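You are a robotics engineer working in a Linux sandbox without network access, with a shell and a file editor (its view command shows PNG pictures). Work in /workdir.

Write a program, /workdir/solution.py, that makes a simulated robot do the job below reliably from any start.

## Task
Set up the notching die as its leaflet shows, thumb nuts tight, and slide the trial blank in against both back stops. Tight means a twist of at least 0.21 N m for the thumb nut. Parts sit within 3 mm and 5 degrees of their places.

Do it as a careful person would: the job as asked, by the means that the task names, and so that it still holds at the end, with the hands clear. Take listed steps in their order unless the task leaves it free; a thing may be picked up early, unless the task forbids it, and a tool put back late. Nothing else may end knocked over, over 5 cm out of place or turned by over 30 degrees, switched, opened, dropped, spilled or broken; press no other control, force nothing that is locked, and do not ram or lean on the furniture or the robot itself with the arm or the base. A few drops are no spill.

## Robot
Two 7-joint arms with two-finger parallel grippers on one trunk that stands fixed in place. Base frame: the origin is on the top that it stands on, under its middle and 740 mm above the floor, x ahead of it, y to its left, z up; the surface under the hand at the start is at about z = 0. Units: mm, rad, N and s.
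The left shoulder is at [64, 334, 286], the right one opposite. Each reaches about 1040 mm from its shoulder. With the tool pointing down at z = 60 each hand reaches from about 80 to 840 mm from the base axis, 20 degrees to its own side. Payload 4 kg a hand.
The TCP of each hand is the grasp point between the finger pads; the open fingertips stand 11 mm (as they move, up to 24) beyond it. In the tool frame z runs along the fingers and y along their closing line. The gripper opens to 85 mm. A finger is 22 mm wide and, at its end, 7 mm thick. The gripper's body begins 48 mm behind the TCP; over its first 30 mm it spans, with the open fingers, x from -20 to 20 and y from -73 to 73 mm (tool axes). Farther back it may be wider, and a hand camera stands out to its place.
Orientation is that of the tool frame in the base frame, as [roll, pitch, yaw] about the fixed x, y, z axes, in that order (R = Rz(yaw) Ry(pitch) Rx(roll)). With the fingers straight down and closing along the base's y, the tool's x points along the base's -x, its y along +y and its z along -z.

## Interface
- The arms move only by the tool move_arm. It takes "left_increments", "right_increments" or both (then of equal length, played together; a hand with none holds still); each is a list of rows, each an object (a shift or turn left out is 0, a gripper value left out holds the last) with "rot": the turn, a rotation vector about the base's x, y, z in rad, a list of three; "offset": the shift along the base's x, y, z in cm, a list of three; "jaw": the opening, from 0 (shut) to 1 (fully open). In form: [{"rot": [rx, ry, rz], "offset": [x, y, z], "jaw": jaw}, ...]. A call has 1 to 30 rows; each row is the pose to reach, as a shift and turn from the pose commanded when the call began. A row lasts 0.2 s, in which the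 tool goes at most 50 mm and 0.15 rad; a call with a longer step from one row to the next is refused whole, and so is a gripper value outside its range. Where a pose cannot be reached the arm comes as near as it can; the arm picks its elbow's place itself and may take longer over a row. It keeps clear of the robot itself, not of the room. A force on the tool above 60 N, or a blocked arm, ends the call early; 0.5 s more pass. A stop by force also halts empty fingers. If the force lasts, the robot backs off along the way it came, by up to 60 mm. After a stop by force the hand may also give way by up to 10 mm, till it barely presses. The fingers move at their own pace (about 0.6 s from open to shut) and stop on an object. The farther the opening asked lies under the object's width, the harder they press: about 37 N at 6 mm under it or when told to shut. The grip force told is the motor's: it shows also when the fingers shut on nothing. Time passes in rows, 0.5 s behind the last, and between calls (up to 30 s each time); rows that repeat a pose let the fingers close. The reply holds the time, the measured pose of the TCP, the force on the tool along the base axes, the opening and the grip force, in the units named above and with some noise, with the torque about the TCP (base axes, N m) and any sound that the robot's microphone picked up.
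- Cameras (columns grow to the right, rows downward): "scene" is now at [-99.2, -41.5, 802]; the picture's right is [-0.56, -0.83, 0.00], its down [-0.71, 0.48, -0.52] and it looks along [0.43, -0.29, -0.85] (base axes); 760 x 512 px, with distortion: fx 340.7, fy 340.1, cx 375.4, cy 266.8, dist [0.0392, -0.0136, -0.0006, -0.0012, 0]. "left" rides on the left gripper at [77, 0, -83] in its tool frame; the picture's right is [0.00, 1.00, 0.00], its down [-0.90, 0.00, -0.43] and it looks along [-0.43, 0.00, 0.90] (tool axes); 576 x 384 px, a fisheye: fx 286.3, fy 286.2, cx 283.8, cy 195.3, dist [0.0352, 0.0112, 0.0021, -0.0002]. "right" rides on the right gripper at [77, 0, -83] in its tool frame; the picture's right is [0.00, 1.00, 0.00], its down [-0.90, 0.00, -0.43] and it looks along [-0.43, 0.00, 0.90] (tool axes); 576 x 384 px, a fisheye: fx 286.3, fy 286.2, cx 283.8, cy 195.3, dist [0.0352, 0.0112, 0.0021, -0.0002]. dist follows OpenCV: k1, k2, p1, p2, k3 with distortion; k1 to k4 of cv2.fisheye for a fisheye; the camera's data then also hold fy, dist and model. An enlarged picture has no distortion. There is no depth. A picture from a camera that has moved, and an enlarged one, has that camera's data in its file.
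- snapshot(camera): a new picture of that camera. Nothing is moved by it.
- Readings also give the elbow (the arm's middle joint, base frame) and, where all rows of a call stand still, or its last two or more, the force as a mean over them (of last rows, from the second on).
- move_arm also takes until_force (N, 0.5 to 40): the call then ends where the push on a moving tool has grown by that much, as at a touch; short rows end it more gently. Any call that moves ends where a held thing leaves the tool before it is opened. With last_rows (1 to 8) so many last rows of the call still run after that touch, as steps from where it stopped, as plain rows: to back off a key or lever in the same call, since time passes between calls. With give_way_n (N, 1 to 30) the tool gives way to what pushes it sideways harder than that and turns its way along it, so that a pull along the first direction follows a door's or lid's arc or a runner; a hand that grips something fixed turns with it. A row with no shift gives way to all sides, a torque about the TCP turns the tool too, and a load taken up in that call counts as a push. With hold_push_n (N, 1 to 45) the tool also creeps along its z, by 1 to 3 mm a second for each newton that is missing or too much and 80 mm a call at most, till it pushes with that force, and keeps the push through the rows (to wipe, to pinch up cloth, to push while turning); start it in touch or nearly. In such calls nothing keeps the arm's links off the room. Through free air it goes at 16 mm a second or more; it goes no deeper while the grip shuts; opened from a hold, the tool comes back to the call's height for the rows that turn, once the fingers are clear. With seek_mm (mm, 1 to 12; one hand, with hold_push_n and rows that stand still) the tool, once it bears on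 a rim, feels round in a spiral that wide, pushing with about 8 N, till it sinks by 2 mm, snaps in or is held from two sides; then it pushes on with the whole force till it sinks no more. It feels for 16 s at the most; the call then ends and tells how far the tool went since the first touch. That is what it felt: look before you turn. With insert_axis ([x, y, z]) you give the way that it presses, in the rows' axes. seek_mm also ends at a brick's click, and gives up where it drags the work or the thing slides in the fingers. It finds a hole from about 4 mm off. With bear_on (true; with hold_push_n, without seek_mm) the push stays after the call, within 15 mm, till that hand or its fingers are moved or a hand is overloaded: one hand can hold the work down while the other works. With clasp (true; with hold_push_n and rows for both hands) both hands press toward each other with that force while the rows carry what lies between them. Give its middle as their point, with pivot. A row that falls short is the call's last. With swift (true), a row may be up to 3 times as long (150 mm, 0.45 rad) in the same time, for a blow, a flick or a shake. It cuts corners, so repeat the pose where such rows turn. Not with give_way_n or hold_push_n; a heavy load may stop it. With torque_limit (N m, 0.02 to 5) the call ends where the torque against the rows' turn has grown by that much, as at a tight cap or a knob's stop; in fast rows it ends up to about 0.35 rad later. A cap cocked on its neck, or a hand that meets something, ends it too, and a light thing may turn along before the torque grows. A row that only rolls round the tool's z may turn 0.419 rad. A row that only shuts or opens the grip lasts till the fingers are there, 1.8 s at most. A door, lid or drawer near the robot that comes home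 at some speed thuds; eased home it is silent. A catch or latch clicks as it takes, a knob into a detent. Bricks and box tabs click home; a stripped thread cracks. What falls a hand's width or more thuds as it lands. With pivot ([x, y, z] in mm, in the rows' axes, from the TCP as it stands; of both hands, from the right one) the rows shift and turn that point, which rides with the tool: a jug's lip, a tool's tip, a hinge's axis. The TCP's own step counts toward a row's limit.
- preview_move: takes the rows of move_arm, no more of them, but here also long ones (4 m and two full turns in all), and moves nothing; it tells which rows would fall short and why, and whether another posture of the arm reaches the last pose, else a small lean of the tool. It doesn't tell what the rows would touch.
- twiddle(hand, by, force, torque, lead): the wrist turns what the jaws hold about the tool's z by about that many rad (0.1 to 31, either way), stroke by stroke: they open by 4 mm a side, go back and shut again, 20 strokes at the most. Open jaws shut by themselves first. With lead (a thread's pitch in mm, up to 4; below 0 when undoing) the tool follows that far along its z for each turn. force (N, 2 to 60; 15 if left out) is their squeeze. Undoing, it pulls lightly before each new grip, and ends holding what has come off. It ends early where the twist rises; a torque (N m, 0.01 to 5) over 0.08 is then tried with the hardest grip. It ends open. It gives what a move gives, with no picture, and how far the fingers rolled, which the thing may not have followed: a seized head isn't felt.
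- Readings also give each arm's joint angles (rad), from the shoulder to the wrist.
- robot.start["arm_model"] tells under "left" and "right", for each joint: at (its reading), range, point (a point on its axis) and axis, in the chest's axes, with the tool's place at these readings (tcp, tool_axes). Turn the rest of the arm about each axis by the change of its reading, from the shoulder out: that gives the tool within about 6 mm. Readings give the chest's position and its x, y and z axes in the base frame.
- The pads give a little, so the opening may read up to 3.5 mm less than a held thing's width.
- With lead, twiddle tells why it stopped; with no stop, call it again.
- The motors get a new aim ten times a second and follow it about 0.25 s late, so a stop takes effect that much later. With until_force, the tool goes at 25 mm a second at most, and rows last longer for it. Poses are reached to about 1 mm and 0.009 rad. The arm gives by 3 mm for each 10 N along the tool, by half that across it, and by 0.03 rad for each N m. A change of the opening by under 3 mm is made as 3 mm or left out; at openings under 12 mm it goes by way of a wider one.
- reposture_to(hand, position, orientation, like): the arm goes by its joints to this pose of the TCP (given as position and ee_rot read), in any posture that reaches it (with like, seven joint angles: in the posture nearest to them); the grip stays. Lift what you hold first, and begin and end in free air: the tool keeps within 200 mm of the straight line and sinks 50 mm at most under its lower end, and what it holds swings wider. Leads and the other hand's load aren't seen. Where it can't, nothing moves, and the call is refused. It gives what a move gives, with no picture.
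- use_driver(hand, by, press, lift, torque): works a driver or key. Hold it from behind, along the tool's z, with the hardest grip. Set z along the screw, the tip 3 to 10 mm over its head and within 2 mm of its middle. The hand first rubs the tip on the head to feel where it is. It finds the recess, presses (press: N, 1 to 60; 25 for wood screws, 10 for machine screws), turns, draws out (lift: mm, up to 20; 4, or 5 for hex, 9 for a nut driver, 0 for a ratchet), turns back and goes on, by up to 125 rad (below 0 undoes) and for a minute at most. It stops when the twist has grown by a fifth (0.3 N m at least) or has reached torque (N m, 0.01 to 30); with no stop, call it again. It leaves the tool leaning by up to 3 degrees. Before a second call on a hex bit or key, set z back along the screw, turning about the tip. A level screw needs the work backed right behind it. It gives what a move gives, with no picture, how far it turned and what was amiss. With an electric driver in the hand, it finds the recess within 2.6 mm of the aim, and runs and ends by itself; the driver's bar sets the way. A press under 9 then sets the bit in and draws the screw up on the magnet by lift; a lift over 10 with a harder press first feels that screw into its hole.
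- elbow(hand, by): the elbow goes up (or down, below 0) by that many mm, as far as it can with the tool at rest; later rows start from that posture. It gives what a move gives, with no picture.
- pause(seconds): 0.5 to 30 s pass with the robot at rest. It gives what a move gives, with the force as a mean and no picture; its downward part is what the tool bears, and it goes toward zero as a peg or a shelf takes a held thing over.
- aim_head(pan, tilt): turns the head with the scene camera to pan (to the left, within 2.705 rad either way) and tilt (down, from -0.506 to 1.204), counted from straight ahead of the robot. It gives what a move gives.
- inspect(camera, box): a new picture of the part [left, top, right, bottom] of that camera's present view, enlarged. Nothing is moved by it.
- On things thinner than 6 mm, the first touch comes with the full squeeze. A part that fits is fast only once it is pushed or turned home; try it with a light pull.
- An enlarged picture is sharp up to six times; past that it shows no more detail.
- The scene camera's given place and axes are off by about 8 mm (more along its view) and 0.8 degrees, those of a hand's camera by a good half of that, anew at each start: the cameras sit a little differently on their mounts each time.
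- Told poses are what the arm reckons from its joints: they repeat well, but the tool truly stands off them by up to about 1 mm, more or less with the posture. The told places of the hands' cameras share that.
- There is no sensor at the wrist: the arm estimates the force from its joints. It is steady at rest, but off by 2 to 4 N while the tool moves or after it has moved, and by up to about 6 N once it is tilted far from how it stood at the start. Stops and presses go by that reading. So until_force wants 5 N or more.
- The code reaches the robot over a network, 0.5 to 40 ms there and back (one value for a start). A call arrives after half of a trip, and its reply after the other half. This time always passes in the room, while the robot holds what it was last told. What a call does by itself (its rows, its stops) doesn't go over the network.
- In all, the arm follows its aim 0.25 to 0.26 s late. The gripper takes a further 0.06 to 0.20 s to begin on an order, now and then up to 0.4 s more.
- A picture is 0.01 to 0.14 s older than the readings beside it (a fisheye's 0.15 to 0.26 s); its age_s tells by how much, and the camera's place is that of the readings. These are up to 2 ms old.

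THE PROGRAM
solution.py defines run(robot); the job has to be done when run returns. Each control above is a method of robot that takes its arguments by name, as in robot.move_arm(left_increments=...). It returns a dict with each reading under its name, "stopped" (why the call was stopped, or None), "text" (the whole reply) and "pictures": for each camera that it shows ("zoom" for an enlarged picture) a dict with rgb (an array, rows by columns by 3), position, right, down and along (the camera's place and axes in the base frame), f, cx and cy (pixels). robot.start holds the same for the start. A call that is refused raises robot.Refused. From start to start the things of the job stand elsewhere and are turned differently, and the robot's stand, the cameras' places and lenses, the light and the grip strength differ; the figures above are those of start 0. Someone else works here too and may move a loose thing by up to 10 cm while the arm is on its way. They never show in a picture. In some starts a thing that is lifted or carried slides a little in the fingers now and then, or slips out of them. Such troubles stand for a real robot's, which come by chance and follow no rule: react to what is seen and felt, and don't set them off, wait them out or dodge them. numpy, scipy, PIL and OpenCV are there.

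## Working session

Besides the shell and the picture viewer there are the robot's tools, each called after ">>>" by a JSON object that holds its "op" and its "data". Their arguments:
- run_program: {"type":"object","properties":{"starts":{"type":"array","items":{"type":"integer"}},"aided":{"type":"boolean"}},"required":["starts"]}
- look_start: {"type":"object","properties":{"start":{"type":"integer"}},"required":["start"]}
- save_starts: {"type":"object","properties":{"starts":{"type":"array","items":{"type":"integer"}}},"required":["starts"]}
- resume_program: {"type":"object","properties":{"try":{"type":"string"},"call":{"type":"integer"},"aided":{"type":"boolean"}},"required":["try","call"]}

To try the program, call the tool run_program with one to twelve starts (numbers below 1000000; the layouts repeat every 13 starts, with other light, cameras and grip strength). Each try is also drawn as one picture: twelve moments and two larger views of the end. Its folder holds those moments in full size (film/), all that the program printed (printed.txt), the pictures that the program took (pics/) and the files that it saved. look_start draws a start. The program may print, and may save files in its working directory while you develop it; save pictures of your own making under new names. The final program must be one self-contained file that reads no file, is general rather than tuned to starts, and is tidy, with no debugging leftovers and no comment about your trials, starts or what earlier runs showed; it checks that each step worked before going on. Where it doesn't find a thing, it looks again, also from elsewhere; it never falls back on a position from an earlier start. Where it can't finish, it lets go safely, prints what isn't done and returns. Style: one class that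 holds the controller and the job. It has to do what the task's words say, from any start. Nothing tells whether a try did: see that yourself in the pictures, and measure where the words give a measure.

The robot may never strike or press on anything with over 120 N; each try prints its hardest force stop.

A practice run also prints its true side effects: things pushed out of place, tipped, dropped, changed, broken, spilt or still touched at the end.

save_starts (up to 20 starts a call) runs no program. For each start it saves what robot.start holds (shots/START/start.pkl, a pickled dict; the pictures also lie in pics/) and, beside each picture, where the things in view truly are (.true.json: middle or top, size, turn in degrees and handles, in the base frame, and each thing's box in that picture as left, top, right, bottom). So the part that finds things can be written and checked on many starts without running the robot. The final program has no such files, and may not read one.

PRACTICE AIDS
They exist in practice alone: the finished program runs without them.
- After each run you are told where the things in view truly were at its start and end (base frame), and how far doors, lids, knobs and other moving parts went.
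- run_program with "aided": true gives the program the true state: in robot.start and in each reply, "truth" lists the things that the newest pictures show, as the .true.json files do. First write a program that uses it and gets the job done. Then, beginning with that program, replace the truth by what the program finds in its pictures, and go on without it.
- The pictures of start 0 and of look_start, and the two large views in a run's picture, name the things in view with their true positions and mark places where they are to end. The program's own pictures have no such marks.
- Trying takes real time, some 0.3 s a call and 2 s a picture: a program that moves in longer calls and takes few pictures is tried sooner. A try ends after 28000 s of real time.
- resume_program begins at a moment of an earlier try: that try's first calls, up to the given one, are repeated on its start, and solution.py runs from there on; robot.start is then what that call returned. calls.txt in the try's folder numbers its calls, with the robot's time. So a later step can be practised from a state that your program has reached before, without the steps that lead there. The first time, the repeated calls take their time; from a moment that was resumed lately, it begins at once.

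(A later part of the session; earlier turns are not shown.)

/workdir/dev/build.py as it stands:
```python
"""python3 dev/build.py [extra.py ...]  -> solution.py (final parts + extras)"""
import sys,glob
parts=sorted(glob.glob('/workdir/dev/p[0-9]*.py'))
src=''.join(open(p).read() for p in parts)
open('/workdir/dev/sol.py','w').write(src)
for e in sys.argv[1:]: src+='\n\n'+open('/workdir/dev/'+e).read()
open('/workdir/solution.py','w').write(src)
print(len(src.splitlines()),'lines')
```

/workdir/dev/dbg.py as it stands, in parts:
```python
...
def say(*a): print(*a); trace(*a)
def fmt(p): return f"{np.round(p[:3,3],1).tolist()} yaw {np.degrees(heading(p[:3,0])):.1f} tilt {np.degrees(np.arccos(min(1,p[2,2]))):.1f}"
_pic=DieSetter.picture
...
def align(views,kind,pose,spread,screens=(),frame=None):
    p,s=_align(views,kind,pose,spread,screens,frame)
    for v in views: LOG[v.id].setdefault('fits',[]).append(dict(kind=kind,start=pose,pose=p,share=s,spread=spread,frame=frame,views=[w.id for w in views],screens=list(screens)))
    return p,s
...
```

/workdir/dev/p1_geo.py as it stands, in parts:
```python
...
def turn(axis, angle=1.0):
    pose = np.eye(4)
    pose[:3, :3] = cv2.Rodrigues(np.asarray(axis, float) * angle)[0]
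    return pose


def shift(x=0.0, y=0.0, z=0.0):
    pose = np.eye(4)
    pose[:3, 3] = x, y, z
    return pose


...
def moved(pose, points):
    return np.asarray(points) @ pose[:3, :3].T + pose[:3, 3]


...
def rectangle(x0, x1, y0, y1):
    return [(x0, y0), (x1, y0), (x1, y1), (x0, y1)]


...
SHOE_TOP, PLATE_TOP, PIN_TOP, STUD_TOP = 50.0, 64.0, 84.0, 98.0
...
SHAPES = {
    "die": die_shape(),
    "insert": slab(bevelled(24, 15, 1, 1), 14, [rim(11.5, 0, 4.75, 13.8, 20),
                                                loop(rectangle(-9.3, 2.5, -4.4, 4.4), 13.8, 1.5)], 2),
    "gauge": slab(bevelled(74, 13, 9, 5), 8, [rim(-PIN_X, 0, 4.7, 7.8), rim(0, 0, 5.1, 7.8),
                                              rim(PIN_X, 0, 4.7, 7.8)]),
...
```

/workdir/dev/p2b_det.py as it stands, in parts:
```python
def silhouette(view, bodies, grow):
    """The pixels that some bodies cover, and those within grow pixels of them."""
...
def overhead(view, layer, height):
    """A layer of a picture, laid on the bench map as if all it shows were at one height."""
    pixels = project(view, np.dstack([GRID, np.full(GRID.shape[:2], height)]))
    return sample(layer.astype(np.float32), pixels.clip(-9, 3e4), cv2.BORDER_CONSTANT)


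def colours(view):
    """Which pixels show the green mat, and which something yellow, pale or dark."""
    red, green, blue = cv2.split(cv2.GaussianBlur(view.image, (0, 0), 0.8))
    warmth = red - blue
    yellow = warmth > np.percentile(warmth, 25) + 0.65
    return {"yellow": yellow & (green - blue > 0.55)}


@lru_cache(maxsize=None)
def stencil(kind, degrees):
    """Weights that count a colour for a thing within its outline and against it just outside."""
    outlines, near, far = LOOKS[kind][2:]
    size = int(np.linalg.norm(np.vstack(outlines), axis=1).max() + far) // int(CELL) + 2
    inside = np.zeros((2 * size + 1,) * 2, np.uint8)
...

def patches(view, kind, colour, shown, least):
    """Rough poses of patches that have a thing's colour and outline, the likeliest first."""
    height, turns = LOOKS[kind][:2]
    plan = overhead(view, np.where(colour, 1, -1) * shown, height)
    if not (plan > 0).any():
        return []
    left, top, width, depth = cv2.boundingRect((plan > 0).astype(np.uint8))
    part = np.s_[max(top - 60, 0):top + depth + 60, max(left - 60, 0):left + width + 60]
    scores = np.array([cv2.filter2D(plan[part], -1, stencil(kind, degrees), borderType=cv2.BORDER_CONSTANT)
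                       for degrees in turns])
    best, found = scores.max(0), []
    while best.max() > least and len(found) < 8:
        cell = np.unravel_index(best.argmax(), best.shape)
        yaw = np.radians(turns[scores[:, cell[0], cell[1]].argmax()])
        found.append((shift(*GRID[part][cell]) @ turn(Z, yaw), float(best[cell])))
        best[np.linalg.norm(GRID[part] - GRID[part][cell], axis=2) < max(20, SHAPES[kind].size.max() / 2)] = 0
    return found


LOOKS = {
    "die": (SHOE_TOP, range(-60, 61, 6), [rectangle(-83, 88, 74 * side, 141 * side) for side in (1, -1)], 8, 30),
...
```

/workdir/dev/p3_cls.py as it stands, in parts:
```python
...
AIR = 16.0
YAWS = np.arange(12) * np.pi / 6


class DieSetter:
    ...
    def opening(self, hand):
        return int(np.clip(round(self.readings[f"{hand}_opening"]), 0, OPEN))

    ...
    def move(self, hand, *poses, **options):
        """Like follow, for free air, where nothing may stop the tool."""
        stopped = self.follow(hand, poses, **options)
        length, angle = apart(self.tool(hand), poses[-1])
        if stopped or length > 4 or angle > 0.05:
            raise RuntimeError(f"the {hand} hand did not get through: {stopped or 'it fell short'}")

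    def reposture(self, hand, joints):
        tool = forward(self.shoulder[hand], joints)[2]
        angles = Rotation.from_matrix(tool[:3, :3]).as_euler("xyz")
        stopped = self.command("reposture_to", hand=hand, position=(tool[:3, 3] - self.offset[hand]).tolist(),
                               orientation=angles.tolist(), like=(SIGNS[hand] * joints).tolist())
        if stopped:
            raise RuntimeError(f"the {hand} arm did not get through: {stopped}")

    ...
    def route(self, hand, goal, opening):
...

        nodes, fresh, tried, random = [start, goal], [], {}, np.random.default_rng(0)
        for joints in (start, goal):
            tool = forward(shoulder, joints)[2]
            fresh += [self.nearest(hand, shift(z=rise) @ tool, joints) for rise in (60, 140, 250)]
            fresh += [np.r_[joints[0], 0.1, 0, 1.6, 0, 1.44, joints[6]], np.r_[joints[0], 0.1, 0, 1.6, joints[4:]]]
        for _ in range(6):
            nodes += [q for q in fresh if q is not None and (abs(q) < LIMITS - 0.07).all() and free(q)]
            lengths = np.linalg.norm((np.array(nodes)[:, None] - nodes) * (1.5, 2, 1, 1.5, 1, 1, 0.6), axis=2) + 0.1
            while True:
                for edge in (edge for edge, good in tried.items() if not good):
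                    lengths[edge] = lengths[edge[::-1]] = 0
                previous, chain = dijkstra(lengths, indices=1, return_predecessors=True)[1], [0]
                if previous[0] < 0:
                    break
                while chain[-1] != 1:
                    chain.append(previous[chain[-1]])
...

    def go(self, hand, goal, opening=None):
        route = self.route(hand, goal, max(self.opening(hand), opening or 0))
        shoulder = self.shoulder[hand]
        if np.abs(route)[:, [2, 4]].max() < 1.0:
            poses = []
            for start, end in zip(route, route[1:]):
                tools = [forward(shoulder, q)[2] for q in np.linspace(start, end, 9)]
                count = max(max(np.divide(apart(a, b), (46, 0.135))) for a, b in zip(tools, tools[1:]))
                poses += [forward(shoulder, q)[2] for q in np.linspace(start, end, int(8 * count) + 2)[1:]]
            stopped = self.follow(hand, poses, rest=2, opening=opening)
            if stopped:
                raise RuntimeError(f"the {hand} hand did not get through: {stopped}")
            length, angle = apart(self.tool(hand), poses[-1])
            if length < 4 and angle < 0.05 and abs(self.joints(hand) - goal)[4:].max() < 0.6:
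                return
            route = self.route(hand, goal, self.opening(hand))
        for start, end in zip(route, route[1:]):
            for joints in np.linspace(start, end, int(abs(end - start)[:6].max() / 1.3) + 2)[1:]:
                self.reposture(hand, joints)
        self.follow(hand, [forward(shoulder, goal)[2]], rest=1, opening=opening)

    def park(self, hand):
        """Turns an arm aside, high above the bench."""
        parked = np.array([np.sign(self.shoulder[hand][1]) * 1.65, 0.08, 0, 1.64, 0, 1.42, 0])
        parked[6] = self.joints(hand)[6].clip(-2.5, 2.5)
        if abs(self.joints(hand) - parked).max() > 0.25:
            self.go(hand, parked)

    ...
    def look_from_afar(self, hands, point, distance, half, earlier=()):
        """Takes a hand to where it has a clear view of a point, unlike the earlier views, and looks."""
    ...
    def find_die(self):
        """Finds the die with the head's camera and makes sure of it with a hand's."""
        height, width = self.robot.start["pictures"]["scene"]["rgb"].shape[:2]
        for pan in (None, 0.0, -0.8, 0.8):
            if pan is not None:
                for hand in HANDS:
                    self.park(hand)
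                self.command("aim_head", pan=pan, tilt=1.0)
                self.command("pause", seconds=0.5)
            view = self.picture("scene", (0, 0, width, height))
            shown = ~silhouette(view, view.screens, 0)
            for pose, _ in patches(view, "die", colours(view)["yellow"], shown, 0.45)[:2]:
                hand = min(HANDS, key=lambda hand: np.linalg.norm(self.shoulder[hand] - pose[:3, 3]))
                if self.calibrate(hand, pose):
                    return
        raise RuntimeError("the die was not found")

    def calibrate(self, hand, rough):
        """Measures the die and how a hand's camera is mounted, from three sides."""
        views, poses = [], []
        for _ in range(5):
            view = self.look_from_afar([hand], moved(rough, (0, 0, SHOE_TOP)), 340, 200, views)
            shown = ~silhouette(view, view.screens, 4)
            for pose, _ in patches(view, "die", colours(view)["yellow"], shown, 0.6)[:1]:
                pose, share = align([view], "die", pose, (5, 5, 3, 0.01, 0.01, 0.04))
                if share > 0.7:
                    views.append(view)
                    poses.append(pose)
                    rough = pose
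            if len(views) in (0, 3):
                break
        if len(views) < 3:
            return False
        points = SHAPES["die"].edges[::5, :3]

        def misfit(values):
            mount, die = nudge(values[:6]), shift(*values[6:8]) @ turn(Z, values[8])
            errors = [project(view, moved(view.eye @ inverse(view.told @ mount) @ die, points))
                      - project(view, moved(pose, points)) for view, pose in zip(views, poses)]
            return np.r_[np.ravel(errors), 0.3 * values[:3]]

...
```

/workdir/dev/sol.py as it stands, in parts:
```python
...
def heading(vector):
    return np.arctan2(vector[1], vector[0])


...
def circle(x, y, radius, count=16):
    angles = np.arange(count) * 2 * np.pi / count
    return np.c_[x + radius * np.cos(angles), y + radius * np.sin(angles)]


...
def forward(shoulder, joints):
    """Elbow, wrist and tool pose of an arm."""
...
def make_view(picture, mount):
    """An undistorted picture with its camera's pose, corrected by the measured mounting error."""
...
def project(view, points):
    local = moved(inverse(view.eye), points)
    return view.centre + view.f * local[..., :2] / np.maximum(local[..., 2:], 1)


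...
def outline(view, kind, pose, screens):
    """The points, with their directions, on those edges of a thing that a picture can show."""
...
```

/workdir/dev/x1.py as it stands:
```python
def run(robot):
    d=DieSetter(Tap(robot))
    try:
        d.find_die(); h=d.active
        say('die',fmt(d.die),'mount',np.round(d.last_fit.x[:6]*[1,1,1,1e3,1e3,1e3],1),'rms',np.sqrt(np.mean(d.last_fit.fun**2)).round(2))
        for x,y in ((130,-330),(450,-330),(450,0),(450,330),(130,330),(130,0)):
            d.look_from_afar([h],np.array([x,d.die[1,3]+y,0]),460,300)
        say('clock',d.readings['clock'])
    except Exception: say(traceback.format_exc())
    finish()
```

View /workdir/dev/m.png

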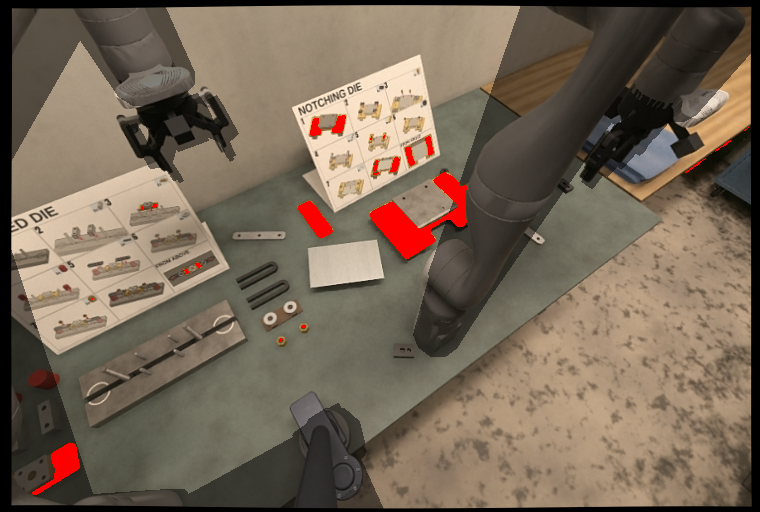

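```bash
cd /workdir && python3 - <<'E'
s=open('dev/p3_cls.py').read()
s=s.replace('''shown, 0.45)[:2]:''','''shown, 0.28)[:2]:''')
old=s[s.index("        for _ in range(5):\n            view = self.look_from_afar([hand], moved(rough"):s.index("        if len(views) < 3:\n            return False")]
new='''        for distance, half in [(420, 330)] + 5 * [(320, 190)]:
            view = self.look_from_afar([hand], moved(rough, (0, 0, SHOE_TOP)), distance, half, earlier)
            earlier.append(view)
            found = patches(view, "die", colours(view)["yellow"], ~silhouette(view, view.screens, 4), 0.45)
            if not found and not views:
                return False
            if found:
                pose, share = align([view], "die", found[0][0], (5, 5, 3, 0.01, 0.01, 0.04))
                rough = pose if share > 0.7 or not views else rough
                if share > 0.7:
                    views.append(view)
                    poses.append(pose)
            if len(views) == 3:
                break
'''
s=s.replace(old,new).replace("        views, poses = [], []\n","        earlier, views, poses = [], [], []\n")
open('dev/p3_cls.py','w').write(s)
E
python3 dev/build.py dbg.py x1.py
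```

```text
901 lines
```

>>> {"op": "run_program", "data": {"starts": [3,8], "aided": true}}

```text
start 3: the program ran to its end; ended at 47 s after 24 calls; force stops 0; side effects: none; picture: runs/008_start3/film.png
truly, at the start (base frame, mm): die insert middle [121.0, -219.0, 7.0], turned -142.0 degrees; die insert middle [152.0, -376.0, 7.0], turned -33.0 degrees; die insert middle [116.0, -483.0, 7.0], turned 138.0 degrees; die insert middle [64.0, -762.0, 7.0], turned 167.0 degrees; back stop middle [282.0, -820.0, 15.0], turned -77.0 degrees; side gauge middle [538.0, -235.0, 4.0], turned 155.0 degrees; stripper bar middle [407.0, -341.0, 5.0], turned 162.0 degrees; side gauge middle [431.0, -746.0, 4.0], turned -168.0 degrees; stripper bar middle [353.0, -843.0, 5.0], turned -1.0 degrees; trial blank middle [275.0, -300.0, 40.0], turned -75.0 degrees; thumb nut middle [189.0, -742.0, 8.0], turned 58.0 degrees; thumb nut middle [135.0, -825.0, 8.0], turned 120.0 degrees; clamping leaflet middle [547.0, 170.0, 133.0], turned -90.0 degrees; hairpin strap middle [389.0, -95.0, 6.0], turned -90.0 degrees; hairpin strap middle [321.0, -95.0, 6.0], turned -90.0 degrees; clamp washer middle [251.0, -68.0, 15.0], turned -90.0 degrees
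truly, at the end (base frame, mm): die insert middle [121.0, -219.0, 7.0], turned -142.0 degrees; die insert middle [152.0, -376.0, 7.0], turned -33.0 degrees; die insert middle [116.0, -483.0, 7.0], turned 138.0 degrees; die insert middle [64.0, -762.0, 7.0], turned 167.0 degrees; back stop middle [282.0, -820.0, 15.0], turned -77.0 degrees; side gauge middle [538.0, -235.0, 4.0], turned 155.0 degrees; stripper bar middle [407.0, -341.0, 5.0], turned 162.0 degrees; back stop middle [283.0, -873.0, 15.0], turned -78.0 degrees; side gauge middle [431.0, -746.0, 4.0], turned -168.0 degrees; stripper bar middle [353.0, -843.0, 5.0], turned -1.0 degrees; trial blank middle [275.0, -300.0, 40.0], turned -75.0 degrees; thumb nut middle [189.0, -742.0, 8.0], turned 58.0 degrees; thumb nut middle [135.0, -825.0, 8.0], turned 120.0 degrees; piercing die middle [206.0, 445.0, 15.0], turned -90.0 degrees
die [280.7, -580.0, 0.0] yaw 0.0 tilt 0.0 mount [-1.3  0.  -5.3 -1.8  1.1  3.2] rms 0.24
clock 46.8

start 8: the program ran to its end; ended at 41 s after 23 calls; force stops 0; side effects: none; picture: runs/008_start8/film.png
truly, at the start (base frame, mm): die insert middle [171.0, 232.0, 7.0], turned 2.0 degrees; die insert middle [300.0, 370.0, 7.0], turned 166.0 degrees; die insert middle [108.0, -3.0, 7.0], turned 158.0 degrees; die insert middle [378.0, -282.0, 7.0], turned 57.0 degrees; back stop middle [278.0, -54.0, 7.0], turned -64.0 degrees; side gauge middle [441.0, 175.0, 4.0], turned -16.0 degrees; stripper bar middle [181.0, 457.0, 5.0], turned -148.0 degrees; back stop middle [330.0, -147.0, 15.0], turned 53.0 degrees; side gauge middle [105.0, -176.0, 4.0], turned 108.0 degrees; stripper bar middle [426.0, -149.0, 5.0], turned 58.0 degrees; trial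 blank middle [394.0, 456.0, 40.0], turned -73.0 degrees; thumb nut middle [203.0, 165.0, 8.0], turned 77.0 degrees; thumb nut middle [199.0, 80.0, 8.0], turned 30.0 degrees; stop holder middle [250.0, -104.0, 9.0], turned -63.0 degrees; die leaflet middle [630.0, 170.0, 133.0], turned -90.0 degrees; blank stand middle [408.0, 460.0, 20.0], turned -73.0 degrees
truly, at the end (base frame, mm): die insert middle [171.0, 232.0, 7.0], turned 2.0 degrees; die insert middle [300.0, 370.0, 7.0], turned 166.0 degrees; die insert middle [108.0, -3.0, 7.0], turned 158.0 degrees; die insert middle [378.0, -282.0, 7.0], turned 57.0 degrees; back stop middle [278.0, -54.0, 7.0], turned -64.0 degrees; side gauge middle [441.0, 175.0, 4.0], turned -16.0 degrees; stripper bar middle [181.0, 457.0, 5.0], turned -148.0 degrees; back stop middle [330.0, -147.0, 15.0], turned 53.0 degrees; side gauge middle [105.0, -176.0, 4.0], turned 108.0 degrees; stripper bar middle [426.0, -149.0, 5.0], turned 58.0 degrees; trial blank middle [394.0, 456.0, 40.0], turned -73.0 degrees; thumb nut middle [203.0, 165.0, 8.0], turned 77.0 degrees; thumb nut middle [199.0, 80.0, 8.0], turned 30.0 degrees; folded work shirt middle [250.0, -602.0, 29.0], turned -89.0 degrees; folded work shirt middle [257.0, -599.0, 9.0], turned -91.0 degrees
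die [332.1, 169.3, 0.0] yaw -0.7 tilt 0.0 mount [ 2.1  3.  -1.8 -3.9 -4.7  9.2] rms 0.12
clock 40.6
```

```bash
cd /workdir; ls runs; cut -c1-200 runs/*_start3/trace.txt
```

```text
002_start1
003_start1
004_start1
005_start1
006_start1
008_start3
008_start8
#1 inspect
  view 0 scene eye [-106.  -51.  803.]
#2 t=6.2 move_arm l n=21 p=[197.0, 635.5, 350.8] F=[-0.3, -0.3, -0.7] o=85.2 q=[-0.56, 0.09, 0.62, 1.64, -0.01, 1.47, 2.49]   
#3 t=8.7 move_arm l n=6 p=[31.5, 674.9, 349.0] F=[0.6, -0.9, -1.6] o=85.2 q=[-0.88, 0.08, 0.86, 1.66, -0.06, 1.42, 2.52]   
#4 t=12.1 move_arm r n=14 p=[317.9, -388.4, 374.1] F=[-0.3, -1.6, -0.1] o=85.2 q=[-0.72, -0.12, -0.42, 1.74, -0.04, 1.51, -1.27]   
#5 inspect
  view 1 right eye [ 317. -464.  458.]
#6 t=15.9 move_arm r n=14 p=[280.8, -579.3, 273.5] F=[0.3, 1.3, -0.2] o=85.2 q=[-1.06, 0.11, -0.22, 1.86, 0.02, 1.18, -2.32]   
#7 inspect
  view 2 right eye [ 203. -579.  356.]
#8 t=21.1 move_arm r n=21 p=[282.4, -579.8, 272.1] F=[1.4, -2.4, -0.4] o=85.2 q=[-1.26, 0.13, -0.47, 1.85, 0.07, 1.17, 0.38]   
#9 t=23.4 move_arm r n=9 p=[283.1, -580.5, 272.3] F=[-0.5, 0.3, -0.4] o=85.2 q=[-1.32, 0.14, -0.54, 1.84, 0.08, 1.18, 1.27]   
#10 inspect
  view 3 right eye [ 350. -542.  355.]
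die [280.7, -580.0, 0.0] yaw 0.0 tilt 0.0 mount [-1.3  0.  -5.3 -1.8  1.1  3.2] rms 0.24
#11 t=26.8 move_arm r n=12 p=[160.7, -893.1, 363.0] F=[0.8, 0.6, -0.7] o=85.2 q=[-1.54, 0.71, -0.41, 0.69, 0.27, 1.78, 1.8]   
#12 inspect
  view 4 right eye [ 228. -852.  451.]
#13 t=29.7 move_arm r n=11 p=[450.3, -769.7, 337.0] F=[-2.2, -1.6, 0.0] o=85.2 q=[-1.02, 0.58, -0.58, 1.09, 0.57, 1.4, 2.06]   
#14 inspect
  view 5 right eye [ 449. -668.  398.]
#15 t=32.0 move_arm r n=8 p=[450.2, -546.2, 362.3] F=[0.6, -0.4, -1.0] o=85.2 q=[-0.96, 0.4, -0.71, 1.28, 0.26, 1.56, 1.85]   
#16 inspect
  view 6 right eye [ 448. -466.  450.]
#17 t=34.9 move_arm r n=11 p=[433.4, -221.3, 363.4] F=[0.7, -0.3, -0.2] o=85.2 q=[-0.41, 0.29, -0.94, 1.46, 0.24, 1.51, 1.56]   
#18 inspect
  view 7 right eye [ 392. -153.  452.]
#19 t=38.0 move_arm r n=12 p=[113.2, -220.0, 362.8] F=[-1.1, -0.6, -0.9] o=85.2 q=[-0.0, -0.6, -0.39, 2.0, -0.22, 1.7, 1.74]   
#20 t=41.5 reposture_to r n=0 p=[113.1, -220.7, 362.6] F=[-0.5, -0.8, -0.6] o=85.2 q=[1.09, -0.48, -0.01, 2.01, -0.0, 1.61, 1.0]   
#21 t=42.5 move_arm r n=2 p=[113.7, -220.2, 362.7] F=[-0.4, -0.4, -0.8] o=85.2 q=[1.09, -0.48, -0.01, 2.01, -0.0, 1.61, 1.0]   
#22 inspect
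  view 8 right eye [  72. -152.  451.]
#23 t=46.8 move_arm r n=18 p=[164.0, -580.7, 363.3] F=[-0.5, -0.1, -0.2] o=85.2 q=[0.34, -0.39, 1.06, 1.79, 0.34, 1.56, 0.68]   
#24 inspect
  view 9 right eye [ 243. -579.  451.]
clock 46.8
```

```bash
cd /workdir && python3 - <<'E'
s=open('dev/p3_cls.py').read()
old=s[s.index("    def go(self, hand, goal, opening=None):"):s.index("    def park(self, hand):")]
new='''    def go(self, hand, goal, opening=None):
        route = self.route(hand, goal, self.opening(hand))
        for start, end in zip(route, route[1:]):
            for joints in np.linspace(start, end, int(abs(end - start)[:6].max() / 1.3) + 2)[1:]:
                self.reposture(hand, joints)
        self.move(hand, forward(self.shoulder[hand], goal)[2], rest=1, opening=opening)

'''
s=s.replace(old,new).replace("(1.5, 2, 1, 1.5, 1, 1, 0.6), axis=2) + 0.1","(1.5, 2, 1, 1.5, 1, 1, 1), axis=2) + 0.2")
open('dev/p3_cls.py','w').write(s)
E
python3 dev/build.py dbg.py x1.py
cat > dev/vw.py <<'E'
import sys,pickle,time,glob; sys.path.insert(0,'/workdir/dev')
from sol import *
def load(run):
    L=pickle.load(open(glob.glob(f'/workdir/runs/{run}*/views.pkl')[0],'rb')); out=[]
    for i,e in enumerate(L):
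        e['pic']['rgb']=cv2.imdecode(e['pic']['rgb'],1); v=make_view(e['pic'],e['mount']); v.screens=e['screens']; v.e=e; v.rgb=e['pic']['rgb']; v.id=i; out.append(v)
    return out
def bright(v): return (255*(v.rgb/255.)**.7).astype(np.uint8).copy()
def draw(im,v,kind,pose,screens=(),col=(255,0,255)):
    for u in project(v,moved(pose,outline(v,kind,pose,list(screens))[:,:3])): cv2.circle(im,(int(round(u[0]*8)),int(round(u[1]*8))),7,col,-1,cv2.LINE_AA,3)
    return im
def sheet(ims,cols,size=400,name='/workdir/dev/m.png'):
    ims=[cv2.resize(i,(size,size),interpolation=cv2.INTER_AREA) for i in ims]
    while len(ims)%cols: ims.append(ims[0]*0)
    cv2.imwrite(name,np.vstack([np.hstack(ims[k:k+cols]) for k in range(0,len(ims),cols)])[...,::-1])
def label(im,t,y=22): cv2.putText(im,t,(5,y),0,0.7,(0,255,255),2); return im
def fmt(p): return f"{np.round(p[:3,3],1).tolist()} yaw {np.degrees(heading(p[:3,0])):.1f} tilt {np.degrees(np.arccos(min(1,p[2,2]))):.1f}"
E
cat > dev/t8.py <<'E'
import sys; sys.path.insert(0,'dev')
from vw import *
ims=[];g=[]
for v in load('008_start3')[4:9:2]+load('008_start8')[5:8]+load('008_start3')[7:8]+load('008_start8')[9:]:
    r,gr,b=cv2.split(cv2.GaussianBlur(v.image,(0,0),0.8)); a=gr-(r+b)/2
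    im=bright(v); m=silhouette(v,v.screens,4); im[m]//=2
    ims.append(im); g.append(np.dstack([np.clip((a+0.02)*2000,0,255).astype(np.uint8)]*3))
sheet(ims[:4]+g[:4]+ims[4:]+g[4:],4,370)
E
python3 dev/t8.py
```

```text
887 lines
```

View /workdir/dev/m.png

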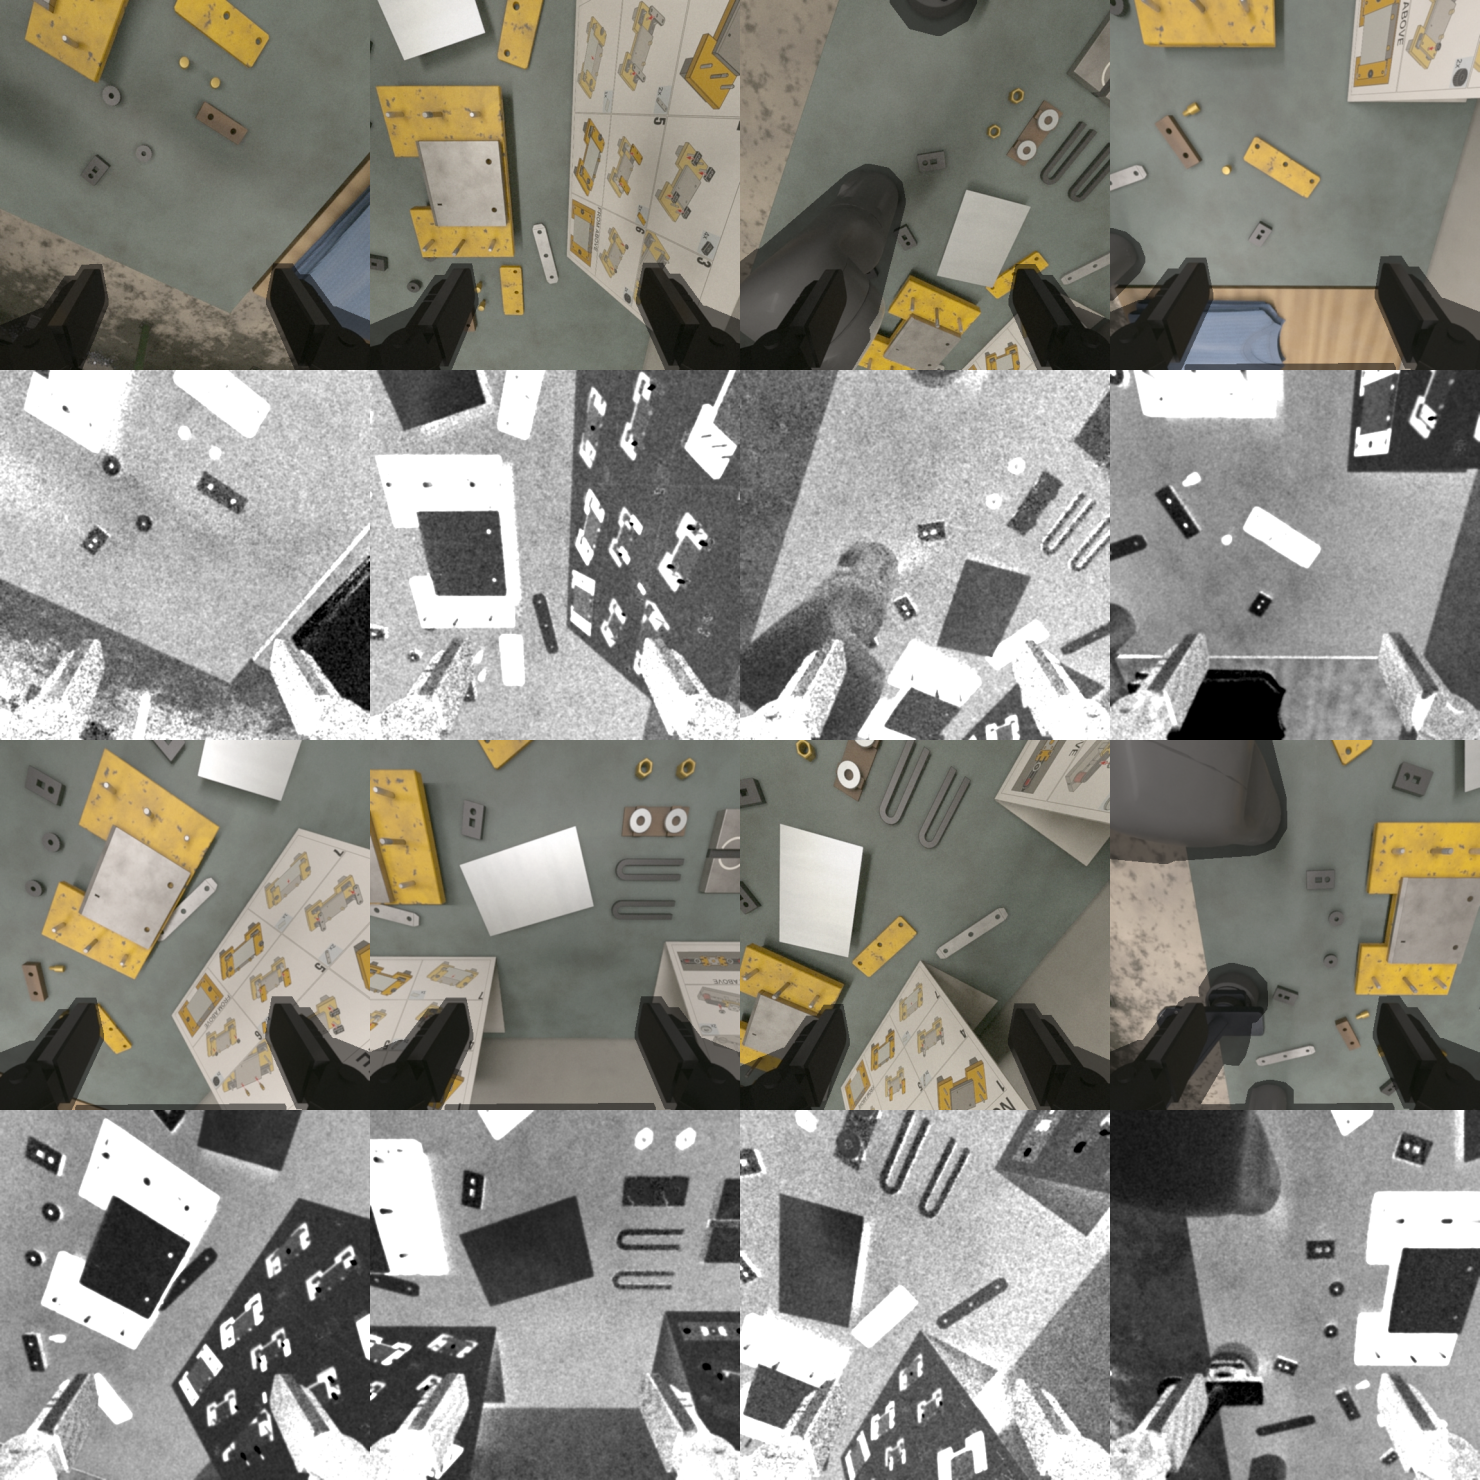

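```bash
cd /workdir && python3 - <<'E'
s=open('dev/p2b_det.py').read()
old=s[s.index("def colours(view):"):s.index("@lru_cache(maxsize=None)\ndef stencil")]
new='''def colours(view, shown):
    """Which pixels show the green mat, and which something yellow or grey."""
    red, green, blue = cv2.split(cv2.GaussianBlur(view.image, (0, 0), 1.0))
    greenness, warmth, light = green - (red + blue) / 2, red - blue, (red + green + blue) / 3
    cool = shown & (warmth < np.percentile(warmth[shown], 15) + 0.25)
    lit = cool & (light > np.median(light[cool]) - 0.5)
    level = np.percentile(greenness[lit], 70)
    likely = lit & (abs(greenness - level) < 0.03)

    def above_mat(layer):
        weight, total = (cv2.blur(np.float32(likely * value), (121, 121)) for value in (1, layer))
        return layer - (total + 0.02 * np.median(layer[likely])) / (weight + 0.02)

    greenness, warmth, light = map(above_mat, (greenness, warmth, light))
    return {"mat": (greenness > -0.025) & (warmth < 0.22) & (abs(light + 0.15) < 0.5),
            "yellow": (warmth > 0.45) & (greenness > 0),
            "grey": ((greenness < -0.025) | (light > 0.35) | (light < -0.65)) & (warmth < 0.22)}


'''
s=s.replace(old,new)
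s=s[:s.index("LOOKS = {")]
s=s.replace('''@lru_cache(maxsize=None)
def stencil(kind, degrees):
    """Weights that count a colour for a thing within its outline and against it just outside."""
    outlines, near, far = LOOKS[kind][2:]
''','''def looks(colour, height, turns, outlines, near=4, far=12):
    """How a thing shows from above: its colour, outlines at a height, and the clear band round it."""
    return SimpleNamespace(colour=colour, height=height, turns=turns, outlines=outlines, near=near, far=far)


HALF_TURN = range(0, 180, 6)
LOOKS = {
    "die": looks("yellow", SHOE_TOP, range(-60, 61, 6),
                 [rectangle(-83, 88, 74 * side, 141 * side) for side in (1, -1)], 8, 30),
    "blank": looks("grey", 41, HALF_TURN, [rectangle(-58, 58, -90, 90)], 6, 20),
    "stripper": looks("yellow", 7, HALF_TURN, [rectangle(-66, 66, -21, 21)], 7, 16),
    "gauge": looks("grey", 8, HALF_TURN, [rectangle(-70, 70, -11, 11)], 5, 14),
    "insert": looks("grey", 14, range(0, 180, 10), [rectangle(-22, 22, -13, 13)], 5, 14),
    "nut": looks("grey", 15, [0], [circle(0, 0, 12)], 5, 14),
    "stop": looks("yellow", 20, [0], [circle(0, 0, 4.5)], 16, 22),
}


@lru_cache(maxsize=None)
def stencil(kind, degrees):
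    """Weights that count a colour for a thing within its outline and against it just outside."""
    outlines, near, far = LOOKS[kind].outlines, LOOKS[kind].near, LOOKS[kind].far
''')
s=s.replace('''def patches(view, kind, colour, shown, least):''','''def patches(view, kind, layers, shown, least):''')
s=s.replace('''    height, turns = LOOKS[kind][:2]
    plan = overhead(view, np.where(colour, 1, -1) * shown, height)''','''    turns = LOOKS[kind].turns
    plan = overhead(view, np.where(layers[LOOKS[kind].colour], 1, -1) * shown, LOOKS[kind].height)''')
s=s.rstrip()+'''


def guesses(kind, rough):
    """The ways in which a thing may rest where a patch of its colour was seen."""
    if kind == "stop":
        lying = shift(0, 0, 7) @ turn(Y, np.pi / 2) @ shift(z=-19)
        return [rough] + [rough @ turn(Z, yaw) @ lying for yaw in YAWS]
    if kind == "blank":
        return [rough @ shift(z=SHAPES["stand"].size[2]) @ turn(Z, np.pi * (rough[0, 0] < 0))]
    return [rough, rough @ turn(Z, np.pi)] if kind in ("insert", "stripper") else [rough]


def identify(view, kind, rough, screens):
    """The best fitting pose for a thing near a patch, and the share of its edges that match."""
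    fits = []
    for pose in guesses(kind, rough):
        upright = pose[2, 2] > 0.5
        turning = 0 if kind in ROUND and upright else 0.2 if kind == "stop" else 4 / SHAPES[kind].size.max()
        fits.append(align([view], kind, pose, (3, 3, 0, 0, 0, turning), screens))
    return max(fits, key=lambda fit: fit[1])
'''
s=s.replace("HALF_TURN = range(0, 180, 6)\n","HALF_TURN = range(0, 180, 6)\nYAWS = np.arange(12) * np.pi / 6\nROUND = (\"nut\", \"stop\")\n")
open('dev/p2b_det.py','w').write(s)
s=open('dev/p3_cls.py').read()
s=s.replace("YAWS = np.arange(12) * np.pi / 6\n","")
s=s.replace('''patches(view, "die", colours(view)["yellow"], shown, 0.28)''','''patches(view, "die", colours(view, shown), shown, 0.28)''')
s=s.replace('''            found = patches(view, "die", colours(view)["yellow"], ~silhouette(view, view.screens, 4), 0.45)''','''            shown = ~silhouette(view, view.screens, 4)
            found = patches(view, "die", colours(view, shown), shown, 0.45)''')
open('dev/p3_cls.py','w').write(s)
E
python3 dev/build.py dbg.py x1.py
```

```text
933 lines
```

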